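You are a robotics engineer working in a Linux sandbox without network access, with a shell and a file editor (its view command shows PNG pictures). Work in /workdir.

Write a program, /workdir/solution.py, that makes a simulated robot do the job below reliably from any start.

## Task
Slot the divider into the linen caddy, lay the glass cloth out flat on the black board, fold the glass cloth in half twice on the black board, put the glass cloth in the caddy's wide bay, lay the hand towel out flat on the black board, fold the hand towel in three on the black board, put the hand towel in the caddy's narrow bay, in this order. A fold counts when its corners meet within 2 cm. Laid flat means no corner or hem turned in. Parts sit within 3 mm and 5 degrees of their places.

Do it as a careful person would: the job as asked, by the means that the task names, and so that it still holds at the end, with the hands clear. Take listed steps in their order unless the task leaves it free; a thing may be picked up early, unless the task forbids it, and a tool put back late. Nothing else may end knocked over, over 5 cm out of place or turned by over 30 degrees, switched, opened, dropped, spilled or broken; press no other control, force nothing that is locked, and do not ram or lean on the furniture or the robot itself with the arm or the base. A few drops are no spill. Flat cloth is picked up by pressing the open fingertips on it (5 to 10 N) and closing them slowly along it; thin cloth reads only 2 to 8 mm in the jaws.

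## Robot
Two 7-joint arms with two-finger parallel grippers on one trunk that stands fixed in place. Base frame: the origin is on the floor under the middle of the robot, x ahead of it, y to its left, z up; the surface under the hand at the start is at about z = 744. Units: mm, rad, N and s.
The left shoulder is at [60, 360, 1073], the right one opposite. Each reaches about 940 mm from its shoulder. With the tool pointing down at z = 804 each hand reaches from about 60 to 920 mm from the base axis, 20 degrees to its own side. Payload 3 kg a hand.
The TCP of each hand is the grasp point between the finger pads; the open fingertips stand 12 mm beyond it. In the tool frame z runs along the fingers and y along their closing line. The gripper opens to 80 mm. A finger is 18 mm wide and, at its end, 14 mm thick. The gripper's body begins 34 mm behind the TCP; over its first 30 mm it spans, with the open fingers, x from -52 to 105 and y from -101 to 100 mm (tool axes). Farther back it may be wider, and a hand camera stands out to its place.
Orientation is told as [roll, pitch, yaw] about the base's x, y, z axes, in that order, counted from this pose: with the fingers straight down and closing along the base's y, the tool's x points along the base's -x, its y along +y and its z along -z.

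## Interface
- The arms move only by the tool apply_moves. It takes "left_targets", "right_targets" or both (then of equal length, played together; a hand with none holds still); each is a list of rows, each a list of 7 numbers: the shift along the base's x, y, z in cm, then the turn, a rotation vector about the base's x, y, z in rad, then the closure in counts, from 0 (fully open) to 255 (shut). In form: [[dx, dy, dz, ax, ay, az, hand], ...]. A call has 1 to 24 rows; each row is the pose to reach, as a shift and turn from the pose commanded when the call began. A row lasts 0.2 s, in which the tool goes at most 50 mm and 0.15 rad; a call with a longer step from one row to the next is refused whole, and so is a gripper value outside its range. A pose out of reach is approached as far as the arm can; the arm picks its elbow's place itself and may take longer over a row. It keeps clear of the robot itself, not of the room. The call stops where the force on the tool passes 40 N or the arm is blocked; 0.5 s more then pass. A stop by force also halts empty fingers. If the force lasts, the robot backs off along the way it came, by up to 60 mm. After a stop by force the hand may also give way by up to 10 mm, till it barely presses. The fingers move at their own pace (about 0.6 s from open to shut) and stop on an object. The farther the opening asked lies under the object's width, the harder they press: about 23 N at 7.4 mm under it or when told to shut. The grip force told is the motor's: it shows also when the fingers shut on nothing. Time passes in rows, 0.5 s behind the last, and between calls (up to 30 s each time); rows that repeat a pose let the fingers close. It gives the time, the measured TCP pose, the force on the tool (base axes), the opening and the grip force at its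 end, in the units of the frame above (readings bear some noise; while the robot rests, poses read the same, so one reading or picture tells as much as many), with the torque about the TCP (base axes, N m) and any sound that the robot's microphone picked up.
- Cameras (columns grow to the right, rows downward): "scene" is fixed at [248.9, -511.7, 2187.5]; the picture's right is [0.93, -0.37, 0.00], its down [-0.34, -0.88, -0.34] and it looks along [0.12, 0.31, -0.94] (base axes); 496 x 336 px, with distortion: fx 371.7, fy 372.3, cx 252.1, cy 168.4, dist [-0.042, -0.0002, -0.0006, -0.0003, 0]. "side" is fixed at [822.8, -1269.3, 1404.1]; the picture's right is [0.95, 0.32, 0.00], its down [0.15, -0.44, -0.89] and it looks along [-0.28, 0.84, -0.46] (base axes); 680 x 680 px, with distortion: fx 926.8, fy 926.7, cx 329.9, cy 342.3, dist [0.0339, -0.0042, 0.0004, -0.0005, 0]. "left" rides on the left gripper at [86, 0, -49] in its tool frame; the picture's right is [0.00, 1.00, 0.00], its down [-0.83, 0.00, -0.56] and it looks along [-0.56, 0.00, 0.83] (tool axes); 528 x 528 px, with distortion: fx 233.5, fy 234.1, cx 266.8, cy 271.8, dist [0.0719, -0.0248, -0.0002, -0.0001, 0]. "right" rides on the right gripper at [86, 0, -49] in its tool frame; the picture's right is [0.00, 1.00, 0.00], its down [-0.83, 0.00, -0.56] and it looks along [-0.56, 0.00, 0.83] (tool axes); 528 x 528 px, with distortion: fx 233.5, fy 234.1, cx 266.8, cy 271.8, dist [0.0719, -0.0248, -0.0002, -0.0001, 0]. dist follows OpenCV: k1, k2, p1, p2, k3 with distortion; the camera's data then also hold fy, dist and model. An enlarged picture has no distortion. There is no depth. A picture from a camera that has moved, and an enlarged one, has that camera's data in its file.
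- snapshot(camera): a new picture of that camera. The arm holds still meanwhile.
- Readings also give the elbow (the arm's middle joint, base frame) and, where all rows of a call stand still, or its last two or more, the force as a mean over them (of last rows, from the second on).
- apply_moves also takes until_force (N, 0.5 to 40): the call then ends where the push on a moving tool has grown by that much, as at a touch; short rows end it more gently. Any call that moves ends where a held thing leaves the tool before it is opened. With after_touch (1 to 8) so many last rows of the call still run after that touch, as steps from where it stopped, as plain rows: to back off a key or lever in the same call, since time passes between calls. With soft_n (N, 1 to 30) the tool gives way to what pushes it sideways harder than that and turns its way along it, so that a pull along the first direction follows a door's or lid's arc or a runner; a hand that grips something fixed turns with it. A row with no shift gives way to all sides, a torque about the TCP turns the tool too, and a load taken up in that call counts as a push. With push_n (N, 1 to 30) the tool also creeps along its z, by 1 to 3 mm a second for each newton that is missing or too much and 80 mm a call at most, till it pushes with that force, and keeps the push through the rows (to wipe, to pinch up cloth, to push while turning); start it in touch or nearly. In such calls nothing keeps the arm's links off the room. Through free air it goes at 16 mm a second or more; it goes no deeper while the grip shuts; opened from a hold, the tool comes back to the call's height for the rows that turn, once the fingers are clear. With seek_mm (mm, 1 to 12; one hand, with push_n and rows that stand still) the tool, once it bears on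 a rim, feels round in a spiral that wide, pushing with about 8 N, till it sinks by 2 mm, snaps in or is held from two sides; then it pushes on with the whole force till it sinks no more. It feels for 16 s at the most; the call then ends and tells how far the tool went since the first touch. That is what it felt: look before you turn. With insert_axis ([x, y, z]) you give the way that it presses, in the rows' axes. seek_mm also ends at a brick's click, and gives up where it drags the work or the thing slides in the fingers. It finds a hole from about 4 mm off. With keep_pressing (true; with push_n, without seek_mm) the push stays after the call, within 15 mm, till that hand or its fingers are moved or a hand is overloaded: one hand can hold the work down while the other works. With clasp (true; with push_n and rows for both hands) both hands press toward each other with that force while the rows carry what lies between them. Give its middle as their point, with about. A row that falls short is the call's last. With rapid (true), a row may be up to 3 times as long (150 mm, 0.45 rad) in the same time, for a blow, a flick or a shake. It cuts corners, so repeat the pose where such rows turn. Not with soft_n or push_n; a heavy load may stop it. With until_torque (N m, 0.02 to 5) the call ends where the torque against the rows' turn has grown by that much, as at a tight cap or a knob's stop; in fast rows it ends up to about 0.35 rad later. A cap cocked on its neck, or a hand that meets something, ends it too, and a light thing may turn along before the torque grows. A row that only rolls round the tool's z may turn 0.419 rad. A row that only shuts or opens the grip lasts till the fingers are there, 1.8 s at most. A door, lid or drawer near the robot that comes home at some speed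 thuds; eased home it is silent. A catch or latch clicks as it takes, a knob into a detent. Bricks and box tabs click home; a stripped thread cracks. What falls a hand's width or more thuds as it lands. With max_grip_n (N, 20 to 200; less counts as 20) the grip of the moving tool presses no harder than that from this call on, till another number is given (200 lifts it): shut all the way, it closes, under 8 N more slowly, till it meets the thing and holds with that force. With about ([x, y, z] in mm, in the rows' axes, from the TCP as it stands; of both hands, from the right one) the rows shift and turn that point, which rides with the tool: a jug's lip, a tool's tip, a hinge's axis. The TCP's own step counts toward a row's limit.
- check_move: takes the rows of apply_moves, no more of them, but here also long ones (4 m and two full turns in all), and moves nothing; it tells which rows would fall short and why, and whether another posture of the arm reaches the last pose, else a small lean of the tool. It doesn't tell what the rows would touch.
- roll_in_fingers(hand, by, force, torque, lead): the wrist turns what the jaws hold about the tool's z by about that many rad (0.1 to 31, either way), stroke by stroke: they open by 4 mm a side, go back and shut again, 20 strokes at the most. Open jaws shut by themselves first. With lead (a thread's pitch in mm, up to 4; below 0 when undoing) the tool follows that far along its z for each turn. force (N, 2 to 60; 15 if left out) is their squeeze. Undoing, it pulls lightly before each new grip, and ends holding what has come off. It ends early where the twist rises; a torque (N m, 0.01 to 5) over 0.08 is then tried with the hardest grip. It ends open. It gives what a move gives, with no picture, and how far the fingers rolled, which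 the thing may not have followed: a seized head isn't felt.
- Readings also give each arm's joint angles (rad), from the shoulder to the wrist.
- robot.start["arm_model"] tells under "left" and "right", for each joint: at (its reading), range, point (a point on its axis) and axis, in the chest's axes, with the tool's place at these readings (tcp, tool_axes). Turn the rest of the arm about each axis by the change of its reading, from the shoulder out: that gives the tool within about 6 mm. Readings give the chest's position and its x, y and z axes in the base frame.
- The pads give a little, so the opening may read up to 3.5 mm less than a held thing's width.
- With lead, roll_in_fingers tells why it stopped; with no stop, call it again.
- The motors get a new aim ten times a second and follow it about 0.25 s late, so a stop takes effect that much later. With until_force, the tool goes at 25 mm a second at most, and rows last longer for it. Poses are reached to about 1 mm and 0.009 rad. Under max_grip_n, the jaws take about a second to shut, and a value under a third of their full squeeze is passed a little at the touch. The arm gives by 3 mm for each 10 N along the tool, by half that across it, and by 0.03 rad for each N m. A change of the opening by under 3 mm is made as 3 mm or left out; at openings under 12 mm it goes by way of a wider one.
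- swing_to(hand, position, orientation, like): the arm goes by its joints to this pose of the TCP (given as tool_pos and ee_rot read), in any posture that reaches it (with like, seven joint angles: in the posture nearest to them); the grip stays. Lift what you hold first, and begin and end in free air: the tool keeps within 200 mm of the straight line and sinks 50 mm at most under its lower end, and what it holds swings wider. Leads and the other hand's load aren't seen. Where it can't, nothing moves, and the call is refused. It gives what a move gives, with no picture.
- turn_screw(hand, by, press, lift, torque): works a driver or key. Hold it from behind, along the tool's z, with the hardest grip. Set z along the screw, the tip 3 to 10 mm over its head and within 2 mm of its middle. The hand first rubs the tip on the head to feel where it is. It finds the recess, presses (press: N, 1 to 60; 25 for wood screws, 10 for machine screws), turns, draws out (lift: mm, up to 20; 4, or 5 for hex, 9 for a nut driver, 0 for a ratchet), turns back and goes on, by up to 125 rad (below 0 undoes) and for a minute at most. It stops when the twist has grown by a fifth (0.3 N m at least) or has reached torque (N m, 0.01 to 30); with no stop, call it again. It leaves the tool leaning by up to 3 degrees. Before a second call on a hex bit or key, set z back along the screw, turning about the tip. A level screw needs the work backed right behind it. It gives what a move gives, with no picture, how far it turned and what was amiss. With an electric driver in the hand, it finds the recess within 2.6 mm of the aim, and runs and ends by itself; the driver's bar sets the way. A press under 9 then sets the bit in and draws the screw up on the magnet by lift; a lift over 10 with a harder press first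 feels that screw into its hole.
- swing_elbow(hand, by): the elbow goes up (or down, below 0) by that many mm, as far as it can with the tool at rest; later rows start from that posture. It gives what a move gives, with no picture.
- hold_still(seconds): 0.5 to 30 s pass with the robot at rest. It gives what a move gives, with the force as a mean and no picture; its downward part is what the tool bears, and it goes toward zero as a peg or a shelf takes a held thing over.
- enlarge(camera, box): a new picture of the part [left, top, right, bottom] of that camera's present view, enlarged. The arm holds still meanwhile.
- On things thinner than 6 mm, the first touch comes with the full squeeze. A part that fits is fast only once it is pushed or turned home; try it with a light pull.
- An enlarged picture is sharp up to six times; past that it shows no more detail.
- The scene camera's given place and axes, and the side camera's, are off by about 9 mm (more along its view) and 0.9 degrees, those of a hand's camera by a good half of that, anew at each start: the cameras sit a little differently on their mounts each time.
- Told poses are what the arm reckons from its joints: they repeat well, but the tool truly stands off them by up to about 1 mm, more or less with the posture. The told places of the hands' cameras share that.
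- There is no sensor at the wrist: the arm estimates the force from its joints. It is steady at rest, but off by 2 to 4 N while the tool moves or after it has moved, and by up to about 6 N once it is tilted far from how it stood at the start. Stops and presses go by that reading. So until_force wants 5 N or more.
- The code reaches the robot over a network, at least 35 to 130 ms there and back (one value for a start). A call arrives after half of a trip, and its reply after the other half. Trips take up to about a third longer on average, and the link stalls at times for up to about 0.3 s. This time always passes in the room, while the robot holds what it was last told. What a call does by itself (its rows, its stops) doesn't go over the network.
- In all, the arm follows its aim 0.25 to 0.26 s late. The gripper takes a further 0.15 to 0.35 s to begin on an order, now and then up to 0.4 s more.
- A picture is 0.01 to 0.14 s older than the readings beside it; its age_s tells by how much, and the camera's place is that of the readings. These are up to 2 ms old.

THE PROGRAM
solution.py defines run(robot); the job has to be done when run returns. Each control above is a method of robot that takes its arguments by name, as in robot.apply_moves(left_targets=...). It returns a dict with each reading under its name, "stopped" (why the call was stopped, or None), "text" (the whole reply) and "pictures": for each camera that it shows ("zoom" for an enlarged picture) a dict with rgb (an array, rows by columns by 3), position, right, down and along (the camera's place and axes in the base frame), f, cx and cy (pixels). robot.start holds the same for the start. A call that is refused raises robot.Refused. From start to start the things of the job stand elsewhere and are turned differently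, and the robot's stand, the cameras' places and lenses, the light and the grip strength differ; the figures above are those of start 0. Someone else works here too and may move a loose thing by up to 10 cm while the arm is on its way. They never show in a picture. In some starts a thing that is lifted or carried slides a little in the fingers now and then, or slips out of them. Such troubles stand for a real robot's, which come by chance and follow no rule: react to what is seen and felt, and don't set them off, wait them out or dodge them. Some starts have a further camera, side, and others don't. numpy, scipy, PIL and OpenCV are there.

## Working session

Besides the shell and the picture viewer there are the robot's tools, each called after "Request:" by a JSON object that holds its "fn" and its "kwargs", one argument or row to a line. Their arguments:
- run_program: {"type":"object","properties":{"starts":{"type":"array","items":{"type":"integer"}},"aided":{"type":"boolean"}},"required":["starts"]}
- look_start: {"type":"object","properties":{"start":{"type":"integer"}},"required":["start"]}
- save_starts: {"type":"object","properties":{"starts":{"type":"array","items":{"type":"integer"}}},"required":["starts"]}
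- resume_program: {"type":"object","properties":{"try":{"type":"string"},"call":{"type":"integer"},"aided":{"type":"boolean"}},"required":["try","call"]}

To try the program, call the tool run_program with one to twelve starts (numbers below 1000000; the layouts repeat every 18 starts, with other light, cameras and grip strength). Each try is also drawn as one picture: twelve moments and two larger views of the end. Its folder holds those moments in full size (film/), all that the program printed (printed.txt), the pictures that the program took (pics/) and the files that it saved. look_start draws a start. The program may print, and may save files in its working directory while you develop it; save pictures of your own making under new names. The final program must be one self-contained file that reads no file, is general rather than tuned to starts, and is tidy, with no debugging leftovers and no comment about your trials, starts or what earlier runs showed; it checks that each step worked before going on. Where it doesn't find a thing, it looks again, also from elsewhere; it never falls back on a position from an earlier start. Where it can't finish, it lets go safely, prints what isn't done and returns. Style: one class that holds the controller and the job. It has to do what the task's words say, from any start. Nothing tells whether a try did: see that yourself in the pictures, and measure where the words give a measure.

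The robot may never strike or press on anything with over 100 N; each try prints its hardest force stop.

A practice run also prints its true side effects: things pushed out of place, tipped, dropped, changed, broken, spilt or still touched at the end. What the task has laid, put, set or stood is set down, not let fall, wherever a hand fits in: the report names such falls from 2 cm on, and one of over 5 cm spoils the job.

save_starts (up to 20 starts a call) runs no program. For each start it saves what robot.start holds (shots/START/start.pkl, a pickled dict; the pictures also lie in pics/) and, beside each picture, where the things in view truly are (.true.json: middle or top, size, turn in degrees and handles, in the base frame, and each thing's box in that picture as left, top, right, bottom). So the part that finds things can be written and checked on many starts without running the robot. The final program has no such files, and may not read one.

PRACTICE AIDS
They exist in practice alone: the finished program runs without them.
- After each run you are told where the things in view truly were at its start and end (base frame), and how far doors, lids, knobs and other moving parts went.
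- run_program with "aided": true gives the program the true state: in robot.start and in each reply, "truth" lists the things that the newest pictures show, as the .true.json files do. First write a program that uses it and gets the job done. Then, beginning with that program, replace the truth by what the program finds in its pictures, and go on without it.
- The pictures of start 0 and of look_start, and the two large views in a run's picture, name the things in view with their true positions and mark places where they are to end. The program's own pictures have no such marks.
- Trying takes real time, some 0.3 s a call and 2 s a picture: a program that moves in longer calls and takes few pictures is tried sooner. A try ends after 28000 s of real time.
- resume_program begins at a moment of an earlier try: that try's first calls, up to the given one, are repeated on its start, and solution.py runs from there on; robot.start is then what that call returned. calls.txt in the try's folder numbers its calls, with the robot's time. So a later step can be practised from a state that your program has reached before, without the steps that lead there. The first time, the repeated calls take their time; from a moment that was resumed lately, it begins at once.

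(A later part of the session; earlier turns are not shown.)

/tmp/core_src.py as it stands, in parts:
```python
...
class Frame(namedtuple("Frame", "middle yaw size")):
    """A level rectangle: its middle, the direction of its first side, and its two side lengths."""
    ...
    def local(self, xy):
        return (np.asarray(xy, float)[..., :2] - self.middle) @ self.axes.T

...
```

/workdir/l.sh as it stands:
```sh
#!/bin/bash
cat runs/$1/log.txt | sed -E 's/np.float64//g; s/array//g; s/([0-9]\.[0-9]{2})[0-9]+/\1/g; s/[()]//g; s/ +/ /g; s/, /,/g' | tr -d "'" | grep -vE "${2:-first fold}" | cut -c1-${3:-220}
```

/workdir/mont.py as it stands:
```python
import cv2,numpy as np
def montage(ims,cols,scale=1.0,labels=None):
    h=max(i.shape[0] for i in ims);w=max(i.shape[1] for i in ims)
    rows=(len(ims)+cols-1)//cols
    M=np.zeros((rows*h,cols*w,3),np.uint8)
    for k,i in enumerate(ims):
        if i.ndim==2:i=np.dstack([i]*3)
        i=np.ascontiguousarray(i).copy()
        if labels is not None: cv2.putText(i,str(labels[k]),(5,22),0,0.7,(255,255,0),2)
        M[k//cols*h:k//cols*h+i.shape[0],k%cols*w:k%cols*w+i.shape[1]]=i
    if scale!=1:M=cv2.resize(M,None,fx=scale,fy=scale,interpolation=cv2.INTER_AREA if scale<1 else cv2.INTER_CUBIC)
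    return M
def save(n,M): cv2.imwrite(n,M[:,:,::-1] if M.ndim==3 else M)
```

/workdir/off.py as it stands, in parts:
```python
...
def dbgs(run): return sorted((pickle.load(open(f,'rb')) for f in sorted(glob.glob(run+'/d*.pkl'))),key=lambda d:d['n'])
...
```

Request:
{"fn": "run_program", "kwargs": {
  "starts": [110,115,129,136,142,109,111,112,116,121,122,126],
  "aided": true
}}

```text
start 110: the program ran to its end; ended at 464 s after 495 calls; force stops 0; side effects: none; picture: runs/104_start110/film.png
truly, at the start (base frame, mm): divider middle [679.0, -410.0, 766.0], turned 25.0 degrees; glass cloth middle [446.0, 412.0, 773.0], its own corners [[464.0, 391.0, 746.0], [438.0, 306.0, 741.0], [524.0, 419.0, 741.0], [400.0, 519.0, 741.0]], 14% lying open; black board top [525.0, 28.0, 744.0], turned -90.0 degrees; caddy's wide bay top [430.0, -486.0, 746.0], turned -90.0 degrees; hand towel middle [697.0, 413.0, 762.0], its own corners [[724.0, 406.0, 743.0], [745.0, 325.0, 776.0], [770.0, 378.0, 763.0], [723.0, 533.0, 746.0]], 29% lying open; caddy's narrow bay top [430.0, -301.0, 746.0], turned -90.0 degrees
truly, at the end (base frame, mm): divider middle [432.0, -381.0, 772.0], turned 90.0 degrees; glass cloth middle [449.0, 87.0, 747.0], its own corners [[373.0, -167.0, 745.0], [665.0, -58.0, 749.0], [507.0, 343.0, 748.0], [286.0, 218.0, 745.0]], 91% lying open; black board top [525.0, 28.0, 744.0], turned -90.0 degrees; caddy's wide bay top [431.0, -485.0, 746.0], turned -90.0 degrees; hand towel middle [697.0, 413.0, 762.0], its own corners [[724.0, 406.0, 743.0], [745.0, 325.0, 776.0], [770.0, 378.0, 763.0], [723.0, 533.0, 746.0]], 29% lying open; caddy's narrow bay top [431.0, -300.0, 746.0], turned -90.0 degrees; linen caddy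 middle [431.0, -404.0, 767.0], turned -90.0 degrees
Stopped because the glass cloth could not be folded and stowed. Not done: lay the glass cloth out flat; fold the glass cloth in half twice; put the glass cloth in the wide bay; lay the hand towel out flat; fold the hand towel in three; put the hand towel in the narrow bay.

start 115: the program ran to its end; ended at 519 s after 305 calls; force stops 0; side effects: none; picture: runs/104_start115/film.png
truly, at the start (base frame, mm): divider middle [768.0, -356.0, 766.0], turned 17.0 degrees; glass cloth middle [519.0, 450.0, 771.0], its own corners [[531.0, 431.0, 741.0], [533.0, 340.0, 766.0], [580.0, 434.0, 741.0], [463.0, 534.0, 741.0]], 14% lying open; black board top [625.0, 28.0, 744.0], turned -90.0 degrees; caddy's wide bay top [530.0, -486.0, 746.0], turned -90.0 degrees; hand towel middle [798.0, 383.0, 759.0], its own corners [[817.0, 364.0, 743.0], [797.0, 275.0, 770.0], [845.0, 293.0, 744.0], [868.0, 515.0, 749.0]], 34% lying open; caddy's narrow bay top [530.0, -301.0, 746.0], turned -90.0 degrees; linen caddy middle [530.0, -405.0, 767.0], turned -90.0 degrees
truly, at the end (base frame, mm): divider middle [528.0, -382.0, 772.0], turned -90.0 degrees; glass cloth middle [497.0, -487.0, 752.0], its own corners [[393.0, -559.0, 747.0], [391.0, -546.0, 747.0], [403.0, -559.0, 751.0], [401.0, -549.0, 751.0]], 25% lying open; black board top [625.0, 28.0, 744.0], turned -90.0 degrees; caddy's wide bay top [527.0, -487.0, 746.0], turned -90.0 degrees; hand towel middle [798.0, 383.0, 759.0], its own corners [[817.0, 364.0, 743.0], [797.0, 275.0, 770.0], [845.0, 293.0, 744.0], [868.0, 515.0, 749.0]], 34% lying open; caddy's narrow bay top [527.0, -302.0, 746.0], turned -90.0 degrees; linen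 caddy middle [527.0, -406.0, 767.0], turned -90.0 degrees

start 129: the program ran to its end; ended at 575 s after 361 calls; force stops 0; side effects: linen glass cloth is still touched; picture: runs/104_start129/film.png
truly, at the start (base frame, mm): divider middle [766.0, -662.0, 766.0], turned 17.0 degrees; glass cloth middle [536.0, 72.0, 767.0], its own corners [[537.0, 55.0, 741.0], [525.0, -35.0, 741.0], [593.0, 70.0, 741.0], [522.0, 232.0, 741.0]], 22% lying open; black board top [625.0, -272.0, 744.0], turned -90.0 degrees; caddy's wide bay top [530.0, -786.0, 746.0], turned -90.0 degrees; hand towel middle [787.0, 94.0, 760.0], its own corners [[818.0, 95.0, 743.0], [868.0, 21.0, 772.0], [872.0, 62.0, 761.0], [744.0, 236.0, 749.0]], 31% lying open; caddy's narrow bay top [530.0, -601.0, 746.0], turned -90.0 degrees; linen caddy middle [530.0, -705.0, 767.0], turned -90.0 degrees
truly, at the end (base frame, mm): divider middle [531.0, -681.0, 772.0], turned 90.0 degrees; glass cloth middle [479.0, -785.0, 855.0], its own corners [[449.0, -855.0, 819.0], [469.0, -787.0, 747.0], [474.0, -855.0, 793.0], [465.0, -860.0, 794.0]], 9% lying open; black board top [625.0, -272.0, 744.0], turned -90.0 degrees; caddy's wide bay top [530.0, -785.0, 746.0], turned -90.0 degrees; hand towel middle [787.0, 94.0, 760.0], its own corners [[818.0, 95.0, 743.0], [868.0, 21.0, 772.0], [872.0, 62.0, 761.0], [744.0, 236.0, 749.0]], 31% lying open; caddy's narrow bay top [531.0, -600.0, 746.0], turned -90.0 degrees; linen caddy middle [530.0, -704.0, 767.0], turned -90.0 degrees

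start 136: the program ran to its end; ended at 597 s after 351 calls; force stops 0; side effects: linen glass cloth is still touched; picture: runs/104_start136/film.png
truly, at the start (base frame, mm): divider middle [689.0, -471.0, 766.0], turned 0.0 degrees; glass cloth middle [434.0, 329.0, 771.0], its own corners [[458.0, 302.0, 741.0], [445.0, 220.0, 763.0], [493.0, 317.0, 741.0], [393.0, 435.0, 741.0]], 13% lying open; black board top [525.0, -72.0, 744.0], turned -90.0 degrees; caddy's wide bay top [430.0, -586.0, 746.0], turned -90.0 degrees; hand towel middle [696.0, 296.0, 757.0], its own corners [[728.0, 293.0, 743.0], [760.0, 194.0, 759.0], [804.0, 276.0, 756.0], [662.0, 448.0, 748.0]], 36% lying open; caddy's narrow bay top [430.0, -401.0, 746.0], turned -90.0 degrees; linen caddy middle [430.0, -505.0, 767.0], turned -90.0 degrees
truly, at the end (base frame, mm): divider middle [432.0, -482.0, 772.0], turned -90.0 degrees; glass cloth middle [306.0, -572.0, 932.0], its own corners [[321.0, -516.0, 1028.0], [310.0, -532.0, 1015.0], [319.0, -512.0, 1018.0], [323.0, -517.0, 1023.0]], 8% lying open; black board top [525.0, -72.0, 744.0], turned -90.0 degrees; caddy's wide bay top [431.0, -587.0, 746.0], turned -90.0 degrees; hand towel middle [696.0, 296.0, 757.0], its own corners [[728.0, 293.0, 743.0], [760.0, 194.0, 759.0], [804.0, 276.0, 756.0], [662.0, 448.0, 748.0]], 36% lying open; caddy's narrow bay top [431.0, -402.0, 746.0], turned -90.0 degrees; linen caddy middle [431.0, -506.0, 767.0], turned -90.0 degrees

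start 142: the program ran to its end; ended at 633 s after 383 calls; force stops 0; side effects: linen hand towel is still touched; picture: runs/104_start142/film.png
truly, at the start (base frame, mm): divider middle [708.0, -669.0, 766.0], turned -3.0 degrees; glass cloth middle [409.0, 71.0, 764.0], its own corners [[424.0, 48.0, 741.0], [439.0, -32.0, 768.0], [468.0, 49.0, 741.0], [388.0, 166.0, 741.0]], 14% lying open; black board top [525.0, -272.0, 744.0], turned -90.0 degrees; caddy's wide bay top [430.0, -786.0, 746.0], turned -90.0 degrees; hand towel middle [669.0, 137.0, 760.0], its own corners [[690.0, 123.0, 743.0], [689.0, 28.0, 772.0], [748.0, 72.0, 748.0], [715.0, 273.0, 749.0]], 32% lying open; caddy's narrow bay top [430.0, -601.0, 746.0], turned -90.0 degrees; linen caddy middle [430.0, -705.0, 767.0], turned -90.0 degrees
truly, at the end (base frame, mm): divider middle [430.0, -681.0, 772.0], turned -90.0 degrees; glass cloth middle [466.0, -784.0, 750.0], its own corners [[565.0, -709.0, 747.0], [566.0, -702.0, 748.0], [566.0, -710.0, 753.0], [552.0, -725.0, 747.0]], 25% lying open; black board top [525.0, -272.0, 744.0], turned -90.0 degrees; caddy's wide bay top [430.0, -785.0, 746.0], turned -90.0 degrees; hand towel middle [381.0, -86.0, 752.0], its own corners [[472.0, -198.0, 747.0], [241.0, -246.0, 765.0], [522.0, -86.0, 749.0], [429.0, 92.0, 751.0]], 57% lying open; caddy's narrow bay top [430.0, -600.0, 746.0], turned -90.0 degrees; linen caddy middle [430.0, -704.0, 767.0], turned -90.0 degrees

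start 109: the program ran to its end; ended at 598 s after 324 calls; force stops 5, the hardest at 40 N; side effects: linen hand towel is still touched; picture: runs/104_start109/film.png
truly, at the start (base frame, mm): divider middle [819.0, -449.0, 766.0], turned -4.0 degrees; glass cloth middle [584.0, 359.0, 769.0], its own corners [[599.0, 344.0, 741.0], [591.0, 248.0, 748.0], [627.0, 354.0, 741.0], [517.0, 497.0, 741.0]], 17% lying open; black board top [675.0, -22.0, 744.0], turned -90.0 degrees; caddy's wide bay top [580.0, -536.0, 746.0], turned -90.0 degrees; hand towel middle [802.0, 304.0, 761.0], its own corners [[829.0, 296.0, 743.0], [851.0, 204.0, 771.0], [877.0, 267.0, 758.0], [822.0, 449.0, 749.0]], 32% lying open; caddy's narrow bay top [580.0, -351.0, 746.0], turned -90.0 degrees; linen caddy middle [580.0, -455.0, 767.0], turned -90.0 degrees
truly, at the end (base frame, mm): divider middle [574.0, -431.0, 772.0], turned -90.0 degrees; glass cloth middle [607.0, -541.0, 750.0], its own corners [[698.0, -463.0, 763.0], [703.0, -495.0, 747.0], [706.0, -457.0, 747.0], [706.0, -458.0, 752.0]], 25% lying open; black board top [675.0, -22.0, 744.0], turned -90.0 degrees; caddy's wide bay top [574.0, -535.0, 746.0], turned -90.0 degrees; hand towel middle [644.0, -110.0, 860.0], its own corners [[665.0, -32.0, 751.0], [622.0, -169.0, 749.0], [715.0, -66.0, 825.0], [683.0, -91.0, 1068.0]], 20% lying open; caddy's narrow bay top [573.0, -350.0, 746.0], turned -90.0 degrees; linen caddy middle [574.0, -454.0, 767.0], turned -90.0 degrees

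start 111: the program ran to its end; ended at 557 s after 294 calls; force stops 0; side effects: linen glass cloth is still touched; picture: runs/104_start111/film.png
truly, at the start (base frame, mm): divider middle [766.0, -662.0, 766.0], turned 17.0 degrees; glass cloth middle [536.0, 72.0, 767.0], its own corners [[537.0, 55.0, 741.0], [525.0, -35.0, 741.0], [593.0, 70.0, 741.0], [522.0, 232.0, 741.0]], 22% lying open; black board top [625.0, -272.0, 744.0], turned -90.0 degrees; caddy's wide bay top [530.0, -786.0, 746.0], turned -90.0 degrees; hand towel middle [787.0, 94.0, 760.0], its own corners [[818.0, 95.0, 743.0], [868.0, 21.0, 772.0], [872.0, 62.0, 761.0], [744.0, 236.0, 749.0]], 31% lying open; caddy's narrow bay top [530.0, -601.0, 746.0], turned -90.0 degrees; linen caddy middle [530.0, -705.0, 767.0], turned -90.0 degrees
truly, at the end (base frame, mm): divider middle [532.0, -682.0, 772.0], turned 90.0 degrees; glass cloth middle [711.0, -246.0, 756.0], its own corners [[836.0, -191.0, 752.0], [645.0, -163.0, 750.0], [679.0, -152.0, 745.0], [838.0, -195.0, 750.0]], 30% lying open; black board top [625.0, -272.0, 744.0], turned -90.0 degrees; caddy's wide bay top [531.0, -786.0, 746.0], turned -90.0 degrees; hand towel middle [787.0, 94.0, 760.0], its own corners [[818.0, 95.0, 743.0], [868.0, 21.0, 772.0], [872.0, 62.0, 761.0], [744.0, 236.0, 749.0]], 31% lying open; caddy's narrow bay top [532.0, -601.0, 746.0], turned -90.0 degrees; linen caddy middle [532.0, -705.0, 767.0], turned -90.0 degrees

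start 112: the program ran to its end; ended at 622 s after 363 calls; force stops 0; side effects: linen glass cloth is still touched; picture: runs/104_start112/film.png
truly, at the start (base frame, mm): divider middle [677.0, -633.0, 766.0], turned -24.0 degrees; glass cloth middle [413.0, 121.0, 767.0], its own corners [[418.0, 93.0, 745.0], [396.0, 17.0, 745.0], [463.0, 129.0, 741.0], [436.0, 281.0, 741.0]], 20% lying open; black board top [525.0, -222.0, 744.0], turned -90.0 degrees; caddy's wide bay top [430.0, -736.0, 746.0], turned -90.0 degrees; hand towel middle [636.0, 142.0, 761.0], its own corners [[659.0, 127.0, 743.0], [646.0, 34.0, 772.0], [691.0, 70.0, 756.0], [705.0, 256.0, 749.0]], 30% lying open; caddy's narrow bay top [430.0, -551.0, 746.0], turned -90.0 degrees; linen caddy middle [430.0, -655.0, 767.0], turned -90.0 degrees
truly, at the end (base frame, mm): divider middle [421.0, -633.0, 772.0], turned -89.0 degrees; glass cloth middle [448.0, -735.0, 767.0], its own corners [[536.0, -657.0, 747.0], [536.0, -653.0, 754.0], [566.0, -695.0, 843.0], [501.0, -689.0, 747.0]], 22% lying open; black board top [525.0, -222.0, 744.0], turned -90.0 degrees; caddy's wide bay top [421.0, -737.0, 746.0], turned -90.0 degrees; hand towel middle [636.0, 142.0, 761.0], its own corners [[659.0, 127.0, 743.0], [646.0, 34.0, 772.0], [691.0, 70.0, 756.0], [705.0, 256.0, 749.0]], 30% lying open; caddy's narrow bay top [420.0, -552.0, 746.0], turned -90.0 degrees; linen caddy middle [421.0, -656.0, 767.0], turned -90.0 degrees

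start 116: the program ran to its end; ended at 633 s after 374 calls; force stops 4, the hardest at 40 N; side effects: linen glass cloth is still touched; picture: runs/104_start116/film.png
truly, at the start (base frame, mm): divider middle [725.0, -734.0, 766.0], turned -3.0 degrees; glass cloth middle [487.0, 71.0, 767.0], its own corners [[503.0, 39.0, 741.0], [466.0, -34.0, 741.0], [548.0, 44.0, 741.0], [466.0, 146.0, 741.0]], 13% lying open; black board top [575.0, -322.0, 744.0], turned -90.0 degrees; caddy's wide bay top [480.0, -836.0, 746.0], turned -90.0 degrees; hand towel middle [747.0, 57.0, 762.0], its own corners [[773.0, 48.0, 743.0], [792.0, -41.0, 771.0], [820.0, 15.0, 763.0], [746.0, 189.0, 745.0]], 27% lying open; caddy's narrow bay top [480.0, -651.0, 746.0], turned -90.0 degrees
truly, at the end (base frame, mm): divider middle [483.0, -733.0, 772.0], turned -90.0 degrees; glass cloth middle [474.0, -257.0, 747.0], its own corners [[633.0, -367.0, 754.0], [332.0, -368.0, 745.0], [312.0, -338.0, 747.0], [625.0, -357.0, 748.0]], 50% lying open; black board top [575.0, -322.0, 744.0], turned -90.0 degrees; caddy's wide bay top [482.0, -837.0, 746.0], turned -90.0 degrees; hand towel middle [740.0, 64.0, 760.0], its own corners [[773.0, 48.0, 743.0], [796.0, -65.0, 743.0], [806.0, 6.0, 761.0], [744.0, 190.0, 743.0]], 34% lying open; caddy's narrow bay top [483.0, -652.0, 746.0], turned -90.0 degrees

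start 121: the program ran to its end; ended at 521 s after 295 calls; force stops 0; side effects: linen glass cloth is still touched; picture: runs/104_start121/film.png
truly, at the start (base frame, mm): divider middle [717.0, -423.0, 766.0], turned -5.0 degrees; glass cloth middle [501.0, 411.0, 766.0], its own corners [[510.0, 368.0, 743.0], [467.0, 310.0, 745.0], [572.0, 381.0, 741.0], [553.0, 566.0, 741.0]], 16% lying open; black board top [625.0, 28.0, 744.0], turned -90.0 degrees; caddy's wide bay top [530.0, -486.0, 746.0], turned -90.0 degrees; hand towel middle [792.0, 446.0, 762.0], its own corners [[819.0, 442.0, 743.0], [852.0, 359.0, 777.0], [871.0, 434.0, 757.0], [811.0, 569.0, 745.0]], 30% lying open; caddy's narrow bay top [530.0, -301.0, 746.0], turned -90.0 degrees; linen caddy middle [530.0, -405.0, 767.0], turned -90.0 degrees
truly, at the end (base frame, mm): divider middle [535.0, -381.0, 772.0], turned -90.0 degrees; glass cloth middle [514.0, -494.0, 753.0], its own corners [[438.0, -567.0, 755.0], [431.0, -566.0, 763.0], [430.0, -561.0, 758.0], [435.0, -537.0, 747.0]], 25% lying open; black board top [625.0, 28.0, 744.0], turned -90.0 degrees; caddy's wide bay top [535.0, -485.0, 746.0], turned -90.0 degrees; hand towel middle [792.0, 446.0, 762.0], its own corners [[819.0, 442.0, 743.0], [852.0, 359.0, 777.0], [871.0, 434.0, 757.0], [811.0, 569.0, 745.0]], 30% lying open; caddy's narrow bay top [534.0, -300.0, 746.0], turned -90.0 degrees; linen caddy middle [535.0, -404.0, 767.0], turned -90.0 degrees

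start 122: the program ran to its end; ended at 633 s after 353 calls; force stops 1, the hardest at 40 N; side effects: linen glass cloth is still touched; picture: runs/104_start122/film.png
truly, at the start (base frame, mm): divider middle [633.0, -755.0, 766.0], turned -12.0 degrees; glass cloth middle [349.0, 2.0, 770.0], its own corners [[364.0, -18.0, 741.0], [325.0, -104.0, 746.0], [396.0, -36.0, 748.0], [324.0, 135.0, 741.0]], 14% lying open; black board top [525.0, -372.0, 744.0], turned -90.0 degrees; caddy's wide bay top [430.0, -886.0, 746.0], turned -90.0 degrees; hand towel middle [681.0, 52.0, 761.0], its own corners [[706.0, 40.0, 743.0], [715.0, -52.0, 774.0], [757.0, 6.0, 755.0], [732.0, 156.0, 743.0]], 29% lying open; caddy's narrow bay top [430.0, -701.0, 746.0], turned -90.0 degrees; linen caddy middle [430.0, -805.0, 767.0], turned -90.0 degrees
truly, at the end (base frame, mm): divider middle [432.0, -782.0, 772.0], turned -90.0 degrees; glass cloth middle [553.0, -894.0, 932.0], its own corners [[549.0, -959.0, 1039.0], [526.0, -938.0, 1004.0], [506.0, -947.0, 1009.0], [507.0, -943.0, 1013.0]], 8% lying open; black board top [525.0, -372.0, 744.0], turned -90.0 degrees; caddy's wide bay top [431.0, -886.0, 746.0], turned -90.0 degrees; hand towel middle [681.0, 52.0, 761.0], its own corners [[706.0, 40.0, 743.0], [715.0, -52.0, 774.0], [757.0, 6.0, 755.0], [732.0, 156.0, 743.0]], 29% lying open; caddy's narrow bay top [431.0, -701.0, 746.0], turned -90.0 degrees; linen caddy middle [431.0, -805.0, 767.0], turned -90.0 degrees

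start 126: the program ran to its end; ended at 548 s after 303 calls; force stops 0; side effects: none; picture: runs/104_start126/film.png
truly, at the start (base frame, mm): divider middle [644.0, -396.0, 766.0], turned 7.0 degrees; glass cloth middle [469.0, 423.0, 774.0], its own corners [[475.0, 414.0, 741.0], [467.0, 313.0, 750.0], [531.0, 410.0, 741.0], [395.0, 489.0, 741.0]], 13% lying open; black board top [525.0, 28.0, 744.0], turned -90.0 degrees; caddy's wide bay top [430.0, -486.0, 746.0], turned -90.0 degrees; hand towel middle [700.0, 366.0, 762.0], its own corners [[729.0, 361.0, 743.0], [747.0, 269.0, 770.0], [781.0, 346.0, 762.0], [716.0, 499.0, 747.0]], 31% lying open; caddy's narrow bay top [430.0, -301.0, 746.0], turned -90.0 degrees; linen caddy middle [430.0, -405.0, 767.0], turned -90.0 degrees
truly, at the end (base frame, mm): divider middle [429.0, -381.0, 772.0], turned -90.0 degrees; glass cloth middle [522.0, -2.0, 747.0], its own corners [[416.0, 155.0, 745.0], [706.0, 40.0, 754.0], [699.0, 41.0, 753.0], [407.0, 143.0, 752.0]], 51% lying open; black board top [525.0, 28.0, 744.0], turned -90.0 degrees; caddy's wide bay top [429.0, -485.0, 746.0], turned -90.0 degrees; hand towel middle [700.0, 366.0, 762.0], its own corners [[729.0, 361.0, 743.0], [748.0, 269.0, 770.0], [781.0, 346.0, 762.0], [716.0, 499.0, 747.0]], 31% lying open; caddy's narrow bay top [429.0, -300.0, 746.0], turned -90.0 degrees
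```

```bash
cd /workdir; cp -r src src_b104; cat > f14.py <<'E'
from off import *
np.set_printoptions(precision=0,suppress=True,linewidth=220)
sp=lambda C:max(np.linalg.norm(a[:2]-b[:2]) for a in C for b in C)
for run in sorted(glob.glob('runs/'+sys.argv[1])):
    D=dbgs(run);line=''
    for i,d in enumerate(D):
        if d['tag']!='cyc': continue
        C=np.array(d['truth']['own_corners'])
        if d['stage']=='before':
            if line:print(line)
            F=Frame(*d['packet']);sg=d['sg']
            if d['cyc']==0:o=np.argsort(C[:,2])
            line='%s %d c%d off %2d %s'%(run[-3:],d['n'],d['cyc'],abs(d['off']),'BAY' if d['real'] else '   ')
        else: F=Frame(*d['bay']);line+=' '+d['stage'][0]+d['stage'][-1]
        L=(F.local(C)*(1,sg))[o];m=np.median(L,0)
        line+=' <%2d> %s @%d,%d |'%(sp(C),' '.join('%d,%d'%tuple(np.round(p)) for p in L-m),*m)
    print(line)
E
python3 f14.py '104*'; grep -h "TROUBLE\|EXC" runs/104_*/log.txt | cut -c1-100 | awk '{$1="";$2="";print}' | sort | uniq -c; grep -n "TROUBLE\|first fold\|flat?\|ironed" runs/104_start110/log.txt | cut -c1-220 | tail -32
```

```text
109 249 c0 off 38     < 8> 4,-2 0,5 0,2 -1,-3 @104,78 | od <25> -13,-15 -3,7 6,3 3,-3 @122,80 | s1 <32> -11,-23 0,7 0,4 0,-4 @137,82 |
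109 277 c1 off  0 BAY <32> -8,-24 0,7 0,4 1,-4 @104,73 | od <44> -2,-34 5,-1 2,1 -29,1 @126,74 | s1 <37> -2,-35 3,2 2,1 -14,-1 @132,74 | s0 <38> -2,-35 2,3 2,2 -6,-2 @130,73 |


112 320 c0 off 38     < 6> 1,-1 -2,1 -1,3 2,-2 @107,77 | od <46> -36,-4 -8,5 8,3 10,-3 @127,70 | s1 <59> -40,-3 -12,4 12,3 19,-9 @138,70 |
112 348 c1 off  0 BAY <59> -37,-9 -12,3 12,7 22,-3 @87,70 |
115 168 c0 off 38     <11> 0,-5 0,-1 -1,6 1,1 @104,73 | od <19> -9,-4 -4,-2 10,2 4,3 @125,66 | s1 <32> -29,1 -1,-2 1,6 3,-1 @150,62 |
115 195 c1 off  0     <32> -28,-4 0,-1 0,7 4,1 @105,72 | od <14> -9,0 5,0 -2,7 2,0 @109,65 | s1 <35> -28,0 -1,0 1,4 7,-4 @122,68 | s0 <33> -26,-2 -1,1 1,5 7,-1 @121,69 |
115 229 c2 off 20     <33> -25,-5 -1,1 1,5 8,-1 @101,73 | od <23> -20,-1 0,1 0,2 3,-3 @116,72 | s1 <46> -33,-1 -6,2 6,1 13,-8 @135,76 |
115 256 c3 off 38     <46> -33,-2 -6,3 6,2 14,-6 @100,73 | od <15> -10,-3 0,2 0,6 5,-2 @114,77 | s1 <44> -30,4 -2,-3 2,3 13,-12 @135,85 | s0 <45> -31,3 -2,-3 2,5 13,-8 @136,86 |
115 290 c4 off  0 BAY <45> -31,4 -2,-4 2,4 13,-9 @102,71 |

121 217 c0 off 38     <15> 7,-9 -1,-1 -5,1 1,2 @102,75 | od <27> -10,-13 -13,0 10,0 12,2 @120,65 | s1 <34> -13,-14 -13,1 13,2 18,-1 @130,69 |
121 244 c1 off  0     <34> -11,-17 -13,-2 11,4 17,2 @91,71 | od <21> -4,-17 -12,2 4,3 8,-2 @121,73 | s1 <24> 0,-17 0,7 -1,7 16,-7 @136,69 | s0 <25> 1,-19 -1,6 -1,5 16,-5 @135,71 |
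121 280 c2 off 20 BAY <25> 1,-19 -1,6 -1,5 16,-5 @97,75 |
122 342 c0 off  0 BAY <24> -3,0 3,2 -17,-7 6,0 @99,78 |

129 199 c0 off  0     <22> 10,-4 7,4 -7,10 -12,-4 @99,75 | od <25> -21,-4 3,4 0,9 0,-7 @126,72 | s1 <27> -24,-3 2,3 -2,8 3,-6 @138,76 |
129 227 c1 off 20     <27> -25,-3 1,3 -1,8 2,-6 @105,72 | od <33> -7,-2 -10,2 7,7 21,-10 @121,72 | s0 <32> -15,-4 -14,4 14,4 15,-11 @146,71 | s1 <33> -17,-3 -14,4 14,3 15,-13 @148,72 |
129 261 c2 off 38     <33> -16,-4 -14,4 14,5 17,-11 @93,73 | od <26> -5,-1 -13,1 5,4 9,-13 @122,72 | s1 <30> -14,0 -12,0 14,0 12,-17 @137,74 |
129 288 c3 off  0     <30> -15,0 -13,0 13,3 13,-14 @92,74 | od <18> -8,-3 -7,3 7,6 9,-7 @109,69 | s1 <51> -18,-2 -32,2 18,8 18,-8 @140,70 | s0 <52> -19,-2 -33,2 19,8 19,-8 @149,69 |
129 322 c4 off 20 BAY <52> -19,-2 -33,2 19,10 19,-6 @84,67 | od <26> -6,-7 -10,6 6,13 14,-6 @110,60 | s0 <32> -3,-14 -13,4 3,10 18,-4 @125,62 |
136 342 c0 off 38 BAY <20> -9,-15 6,0 1,0 -1,0 @101,75 |
142 278 c0 off 20     < 8> 0,-3 4,-3 0,5 -1,3 @102,75 | od <22> -9,-4 -11,-3 9,7 9,3 @126,67 | s1 <23> -6,-7 -8,-6 8,11 6,6 @136,69 |
142 306 c1 off 38     <23> -6,-7 -8,-6 8,11 6,6 @97,66 | od <20> -7,-4 -11,2 9,4 7,-2 @133,60 | s0 <20> -12,-3 -2,-4 4,10 2,3 @148,53 | s1 <20> -12,-5 0,-2 2,9 0,2 @150,55 |
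142 341 c2 off  0 BAY <20> -10,-8 1,-2 0,10 0,2 @103,69 | od <23> -13,-11 0,0 0,8 0,0 @134,71 | s0 <26> -14,-15 0,1 1,7 0,-1 @137,73 |
     11   EXC Traceback (most recent call last):
      1   TROUBLE the glass cloth can't be taken up for its second fold
      1   TROUBLE the glass cloth hasn't stayed folded
      1   TROUBLE the glass cloth isn't folded true
     10   TROUBLE the glass cloth isn't seen
20:[50 77|115] flat? [-270.5 -194.3 -226.3 -221.1] 40.413717007718446 [40.7 48.  15.6 13.6] 33.808653209481776 0.12094113930729951 294.71117812347995
26:[63 101|202] flat? [-179.3 -174.2 -197.7 -115.6] 38.00172425717801 [ 6.2  2.9  0.8 11.8] 27.562275929137183 0.26189519707400044 247.70206299980035
35:[81 133|318] flat? [ -25.7 -131.4 -176.1 -187.7] 43.05722909728951 [3.1 5.  0.7 9.9] 35.01849315400523 0.44600990397334117 31.79442001201258
44:[97 172|513] flat? [-162.8 -177.8 -197.    -6. ] 28.765601979726284 [2.8 7.8 3.6 2.5] 56.58204336545097 0.39311329799225225 32.523974623004165
53:[114 205|748] flat? [ -65.8 -108.1  -21.6  -87.2] 2.439020502849587 [ 2.2 21.   2.4  0.8] 10.862411051739782 0.6640328066131352 -6.754655589507877
65:[137 242|957] flat? [-34.5 -40.5 -32.4  -3.8] 81.19954042253681 [7.9 0.  3.  3.7] 42.09045023819705 0.9026798719054676 18.029157519048482
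75:[184 287|1165] TROUBLE the glass cloth isn't seen
76:[218 306|1224] TROUBLE the glass cloth isn't seen
77:[252 325|1280] TROUBLE the glass cloth isn't seen
78:[286 344|1338] TROUBLE the glass cloth isn't seen
79:[320 363|1397] TROUBLE the glass cloth isn't seen
80:[354 383|1455] TROUBLE the glass cloth isn't seen
81:[388 402|1515] TROUBLE the glass cloth isn't seen
82:[422 421|1574] TROUBLE the glass cloth isn't seen
83:[456 441|1633] TROUBLE the glass cloth isn't seen
84:[490 460|1691] TROUBLE the glass cloth isn't seen
```

```bash
cd /workdir; sed -n 1,41p src/d_look.py; ls runs/104_start110/p*.pkl | sed 's/.*\/p//; s/.pkl//' | awk '$1>145 && $1<186' | tr '\n' ' '; python3 pk.py 4 380 104_start110:152,154,156,158; grep -h -B0 "ironed\|first fold\|flat?.* [01]\.9[0-9]* -\|flat?.* 1\.0[0-9]* -" runs/104_start1{15,29,36,42,09,11,12,16,21,22,26}/log.txt | sed 's/np.float64//g; s/array//g; s/\([0-9]\.[0-9][0-9]\)[0-9]*/\1/g; s/, .pic.: ([^)]*)//' | cut -c1-190
```

```text
    # ------------------------------------------------------------------ looking

    def picture(self, camera):
        """A new view, its colours scaled so that the board is neutral and the table's green reads 100."""
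        view = View(self.robot.snapshot(camera=camera)["pictures"][camera], self.mount.get(camera), self.tint.get(camera, 1.0))
        if self.tint:
            rgb = view.rgb
            top = is_green(cv2.blur(rgb, (5, 5))) & prism_mask(view, self.table, TABLE_Z, TABLE_Z)
            if top.sum() > 200:
                view.gain = view.gain * 100 / np.percentile(rgb[top][:, 1], 60)
        return view

    def enlarged(self, camera, view, points, z, margin):
        """A closer view of the part of a view that holds these points."""
        pixels = np.vstack([view.pixels(points + margin * heading(a), z) for a in np.arange(8) * np.pi / 4])
        box = np.concatenate([np.clip(pixels.min(axis=0), 0, view.size), np.clip(pixels.max(axis=0), 0, view.size)])
        reply = self.robot.enlarge(camera=camera, box=[int(v) for v in box])
        return View(reply["pictures"]["zoom"], self.mount.get(camera), view.gain)

    def view_pose(self, hand, target, height, twists=(0.0, 0.5, -0.5)):
        """A pose from which a hand's camera looks down on a place, and how far it has to stand off."""
        bearing = self.bearing(hand, target)
        for back in (0, -40, 40, -80, 80, -120, 120, -160, 160, 200, 240, 280, 320, 360, 400, 450, 500, 600):
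            for tilt in (0.35, 0.2, 0.05):
                for yaw in bearing - SIDE[hand] * np.array(twists):
                    eye = target - heading(yaw) * height * np.tan(0.37 - tilt) - heading(bearing) * back
                    aside = back * np.cos(yaw - bearing) / height
                    pose = self.camera_pose(hand, at_height(eye, BOARD_Z + height), yaw, tilt - 0.8 * np.arctan(aside))
                    if self.reaches(hand, pose):
                        return pose, float(np.linalg.norm(eye - target))
        raise Trouble("no view of a place from the %s hand" % hand)

    def look(self, hand, target, height, twists=(0.0, 0.5, -0.5)):
        self.travel({hand: self.view_pose(hand, target, height, twists)[0]})
        return self.picture(hand)

    def overview(self):
        self.travel({})
        return self.picture("scene")

0151 0153 0156 0158 0160 0162 0164 0166 0168 0170 0172 0174 0176 0178 0180 0182 0184 [78 141|314] flat? [  0.  -20.5   4.6  10.1] 5.81 [0.8 0.9 2.7 0.9] 8.12 1.00 -31.23
[78 141|314] first fold 2.05 False
--
[100 178|456] flat? [ 0.9  3.3 -0.1  5.1] 3.54 [1.  3.4 3.2 3.4] 5.02 1.03 -23.54
[100 178|456] first fold 0.41 0.19
--
[102 164|311] flat? [6.4 3.7 3.2 7.4] 1.22 [ 1.7 11.6  1.8  0.7] 5.78 1.02 -21.70
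--
[108 173|346] DBG ironed {'at': ([ 822.8, -387.9]), 'blunt': (11.63)} [[821, -80, 750], [826, -383, 754], [393, -398, 745], [388, -81, 745]] 0.99
--
[134 205|403] flat? [10.3  2.6  2.7  6.9] 1.44 [1.7 3.7 1.7 0.8] 2.85 1.02 -23.13
[134 205|403] first fold 0.64 0.18
--
[196 358|1538] flat? [  3.4  -7.6 -12.4   5.4] 16.17 [ 3.6  0.5  2.6 16.1] 20.37 1.02 -28.06
--
[202 368|1574] DBG ironed {'at': ([334.2,  78.3]), 'blunt': (16.09)} [[325, -235, 747], [336, 64, 745], [737, 70, 745], [756, -217, 745]] 0.98
--
[211 382|1602] flat? [ 2.9 -7.8 -6.7  6.4] 9.84 [ 3.4  0.8  2.1 12.7] 12.42 1.02 -28.20
[211 382|1602] first fold 1.49 False
--
[227 402|1679] flat? [ 6.9 -7.7 -7.9  8.9] 21.89 [ 2.9  2.3  3.8 13.3] 18.34 1.00 -19.34
--
[233 412|1720] DBG ironed {'at': ([345.9,  90.2]), 'blunt': (13.26)} [[332, -225, 747], [354, 74, 745], [759, 91, 753], [765, -208, 745]] 0.96
--
[242 424|1744] flat? [ 7.  -7.4 -6.2  8.3] 20.87 [ 3.2  2.5  4.2 11.6] 18.75 1.01 -19.59
[242 424|1744] first fold 1.56 False
--
[265 464|1911] flat? [-0.5  1.9  0.8 10. ] 18.77 [ 3.1  3.4  3.4 12.2] 9.13 1.02 -20.48
--
[271 474|1933] DBG ironed {'at': ([329.2,  62.9]), 'blunt': (12.16)} [[339, -253, 747], [340, 50, 745], [752, 86, 747], [765, -220, 745]] 0.98
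--
[280 488|1952] flat? [-1.2  0.9  1.5  7.8] 18.48 [ 2.8  2.7  3.6 10.6] 7.85 1.02 -19.91
[280 488|1952] first fold 1.24 -2.77e-17
--
[191 335|1022] flat? [9.2 2.7 4.8 5.4] 8.75 [4.1 0.4 4.9 3.2] 7.08 1.03 -21.39
--
[197 344|1059] DBG ironed {'at': ([729.1, -70.7]), 'blunt': (4.93)} [[723, -74, 746], [760, -381, 747], [330, -430, 745], [302, -124, 757]] 0.98
--
[202 348|1071] flat? [8.8 2.5 4.4 5. ] 7.69 [4.3 0.3 3.5 3.2] 5.06 1.03 -21.14
[202 348|1071] first fold 0.55 0.19
--
[213 361|1097] flat? [8.8 2.6 4.4 5.1] 7.51 [4.2 0.2 3.6 2.9] 5.14 1.03 -21.20
[213 361|1098] first fold 0.54 0.42
--
[183 343|1266] flat? [12.2 -5.9  1.2 10.8] 6.97 [2.2 1.6 4.  3.3] 7.20 1.02 -9.32
[183 343|1267] first fold 0.76 0.15
--
[98 178|431] flat? [-6.9  6.   2.6 -2.9] 3.55 [0.2 0.9 0.6 3. ] 3.94 1.01 -4.73
[98 178|431] first fold 0.69 0.25
--
[193 336|1122] flat? [-40.1 -14.5 -30.4   9.7] 4.35 [2.  1.8 3.  1.8] 12.70 0.93 -30.48
--
[209 364|1214] flat? [-40.3  -9.2 -14.9   3.6] 13.91 [3.2 2.1 1.6 2.1] 12.87 0.94 -27.98
--
[217 377|1239] flat? [-40.8  -9.8 -15.4   2.9] 14.35 [2.9 2.1 1.8 2.2] 12.66 0.94 -28.54
--
[242 429|1481] flat? [-4.3  8.3  3.5 10.7] 6.32 [4.1 2.4 5.  3.5] 7.08 1.03 -22.61
--
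[248 439|1518] DBG ironed {'at': ([717.5, -61.8]), 'blunt': (4.96)} [[712, -63, 745], [727, -375, 750], [307, -402, 745], [287, -91, 745]] 0.98
--
[255 443|1532] flat? [-2.1  8.1  2.8 10.5] 6.50 [4.2 2.4 2.9 3.4] 6.23 1.03 -23.11
[255 443|1532] first fold 0.65 0.08
--
[198 359|1501] flat? [ 8.9 -1.7 -5.4  5.8] 4.15 [1.  5.3 0.7 1.1] 7.75 1.03 -15.78
--
[204 368|1537] DBG ironed {'at': ([ 806.2, -425.3]), 'blunt': (5.31)} [[377, -474, 748], [346, -163, 753], [771, -117, 745], [803, -419, 745]] 0.99
--
[207 369|1543] flat? [ 7.9 -2.  -2.2  5. ] 0.32 [1.3 6.  0.6 1.1] 7.80 1.03 -15.77
[207 369|1543] first fold 0.70 0.27
--
[149 270|1092] flat? [ 6.4  5.8  5.8 -0.7] 12.54 [4.1 2.  1.3 4.2] 5.52 1.02 -9.30
[149 270|1092] first fold 0.62 0.16
--
[63 104|189] flat? [   1.9 -294.1    1.9 -168.6] 10.24 [47.9  0.   0.   2.9] 98.60 0.42 -37.24
--
[207 381|1394] flat? [  7.3 -18.9   7.4   6.2] 9.87 [2.2 4.8 0.4 1. ] 19.59 1.02 -4.48
[207 381|1394] first fold 1.88 False
--
[231 430|1613] flat? [ 9.7 -4.4  8.2  2.2] 8.66 [0.4 6.9 0.5 3.3] 12.39 1.03 -22.61
--
[237 439|1651] DBG ironed {'at': ([ 764.6, -478.3]), 'blunt': (6.94)} [[723, -176, 751], [759, -485, 758], [336, -544, 753], [295, -238, 746]] 1.0
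--
[242 441|1661] flat? [10.9 -0.1  8.1  1.6] 4.27 [0.5 2.6 0.8 3.2] 7.29 1.03 -20.81
[242 441|1661] first fold 0.68 0.42
--
[257 476|2181] flat? [5.3 1.1 9.4 2.2] 7.23 [5.8 2.1 3.1 2.7] 5.94 1.02 -25.69
--
[263 486|2203] DBG ironed {'at': ([ 315.2, -125.1]), 'blunt': (5.77)} [[325, 185, 746], [315, -125, 745], [743, -143, 750], [754, 159, 756]] 0.98
--
[268 490|2211] flat? [6.1 0.9 9.3 4.8] 4.51 [3.4 2.1 3.  2.5] 6.18 1.02 -25.62
[268 490|2211] first fold 0.57 -5.55e-17
```

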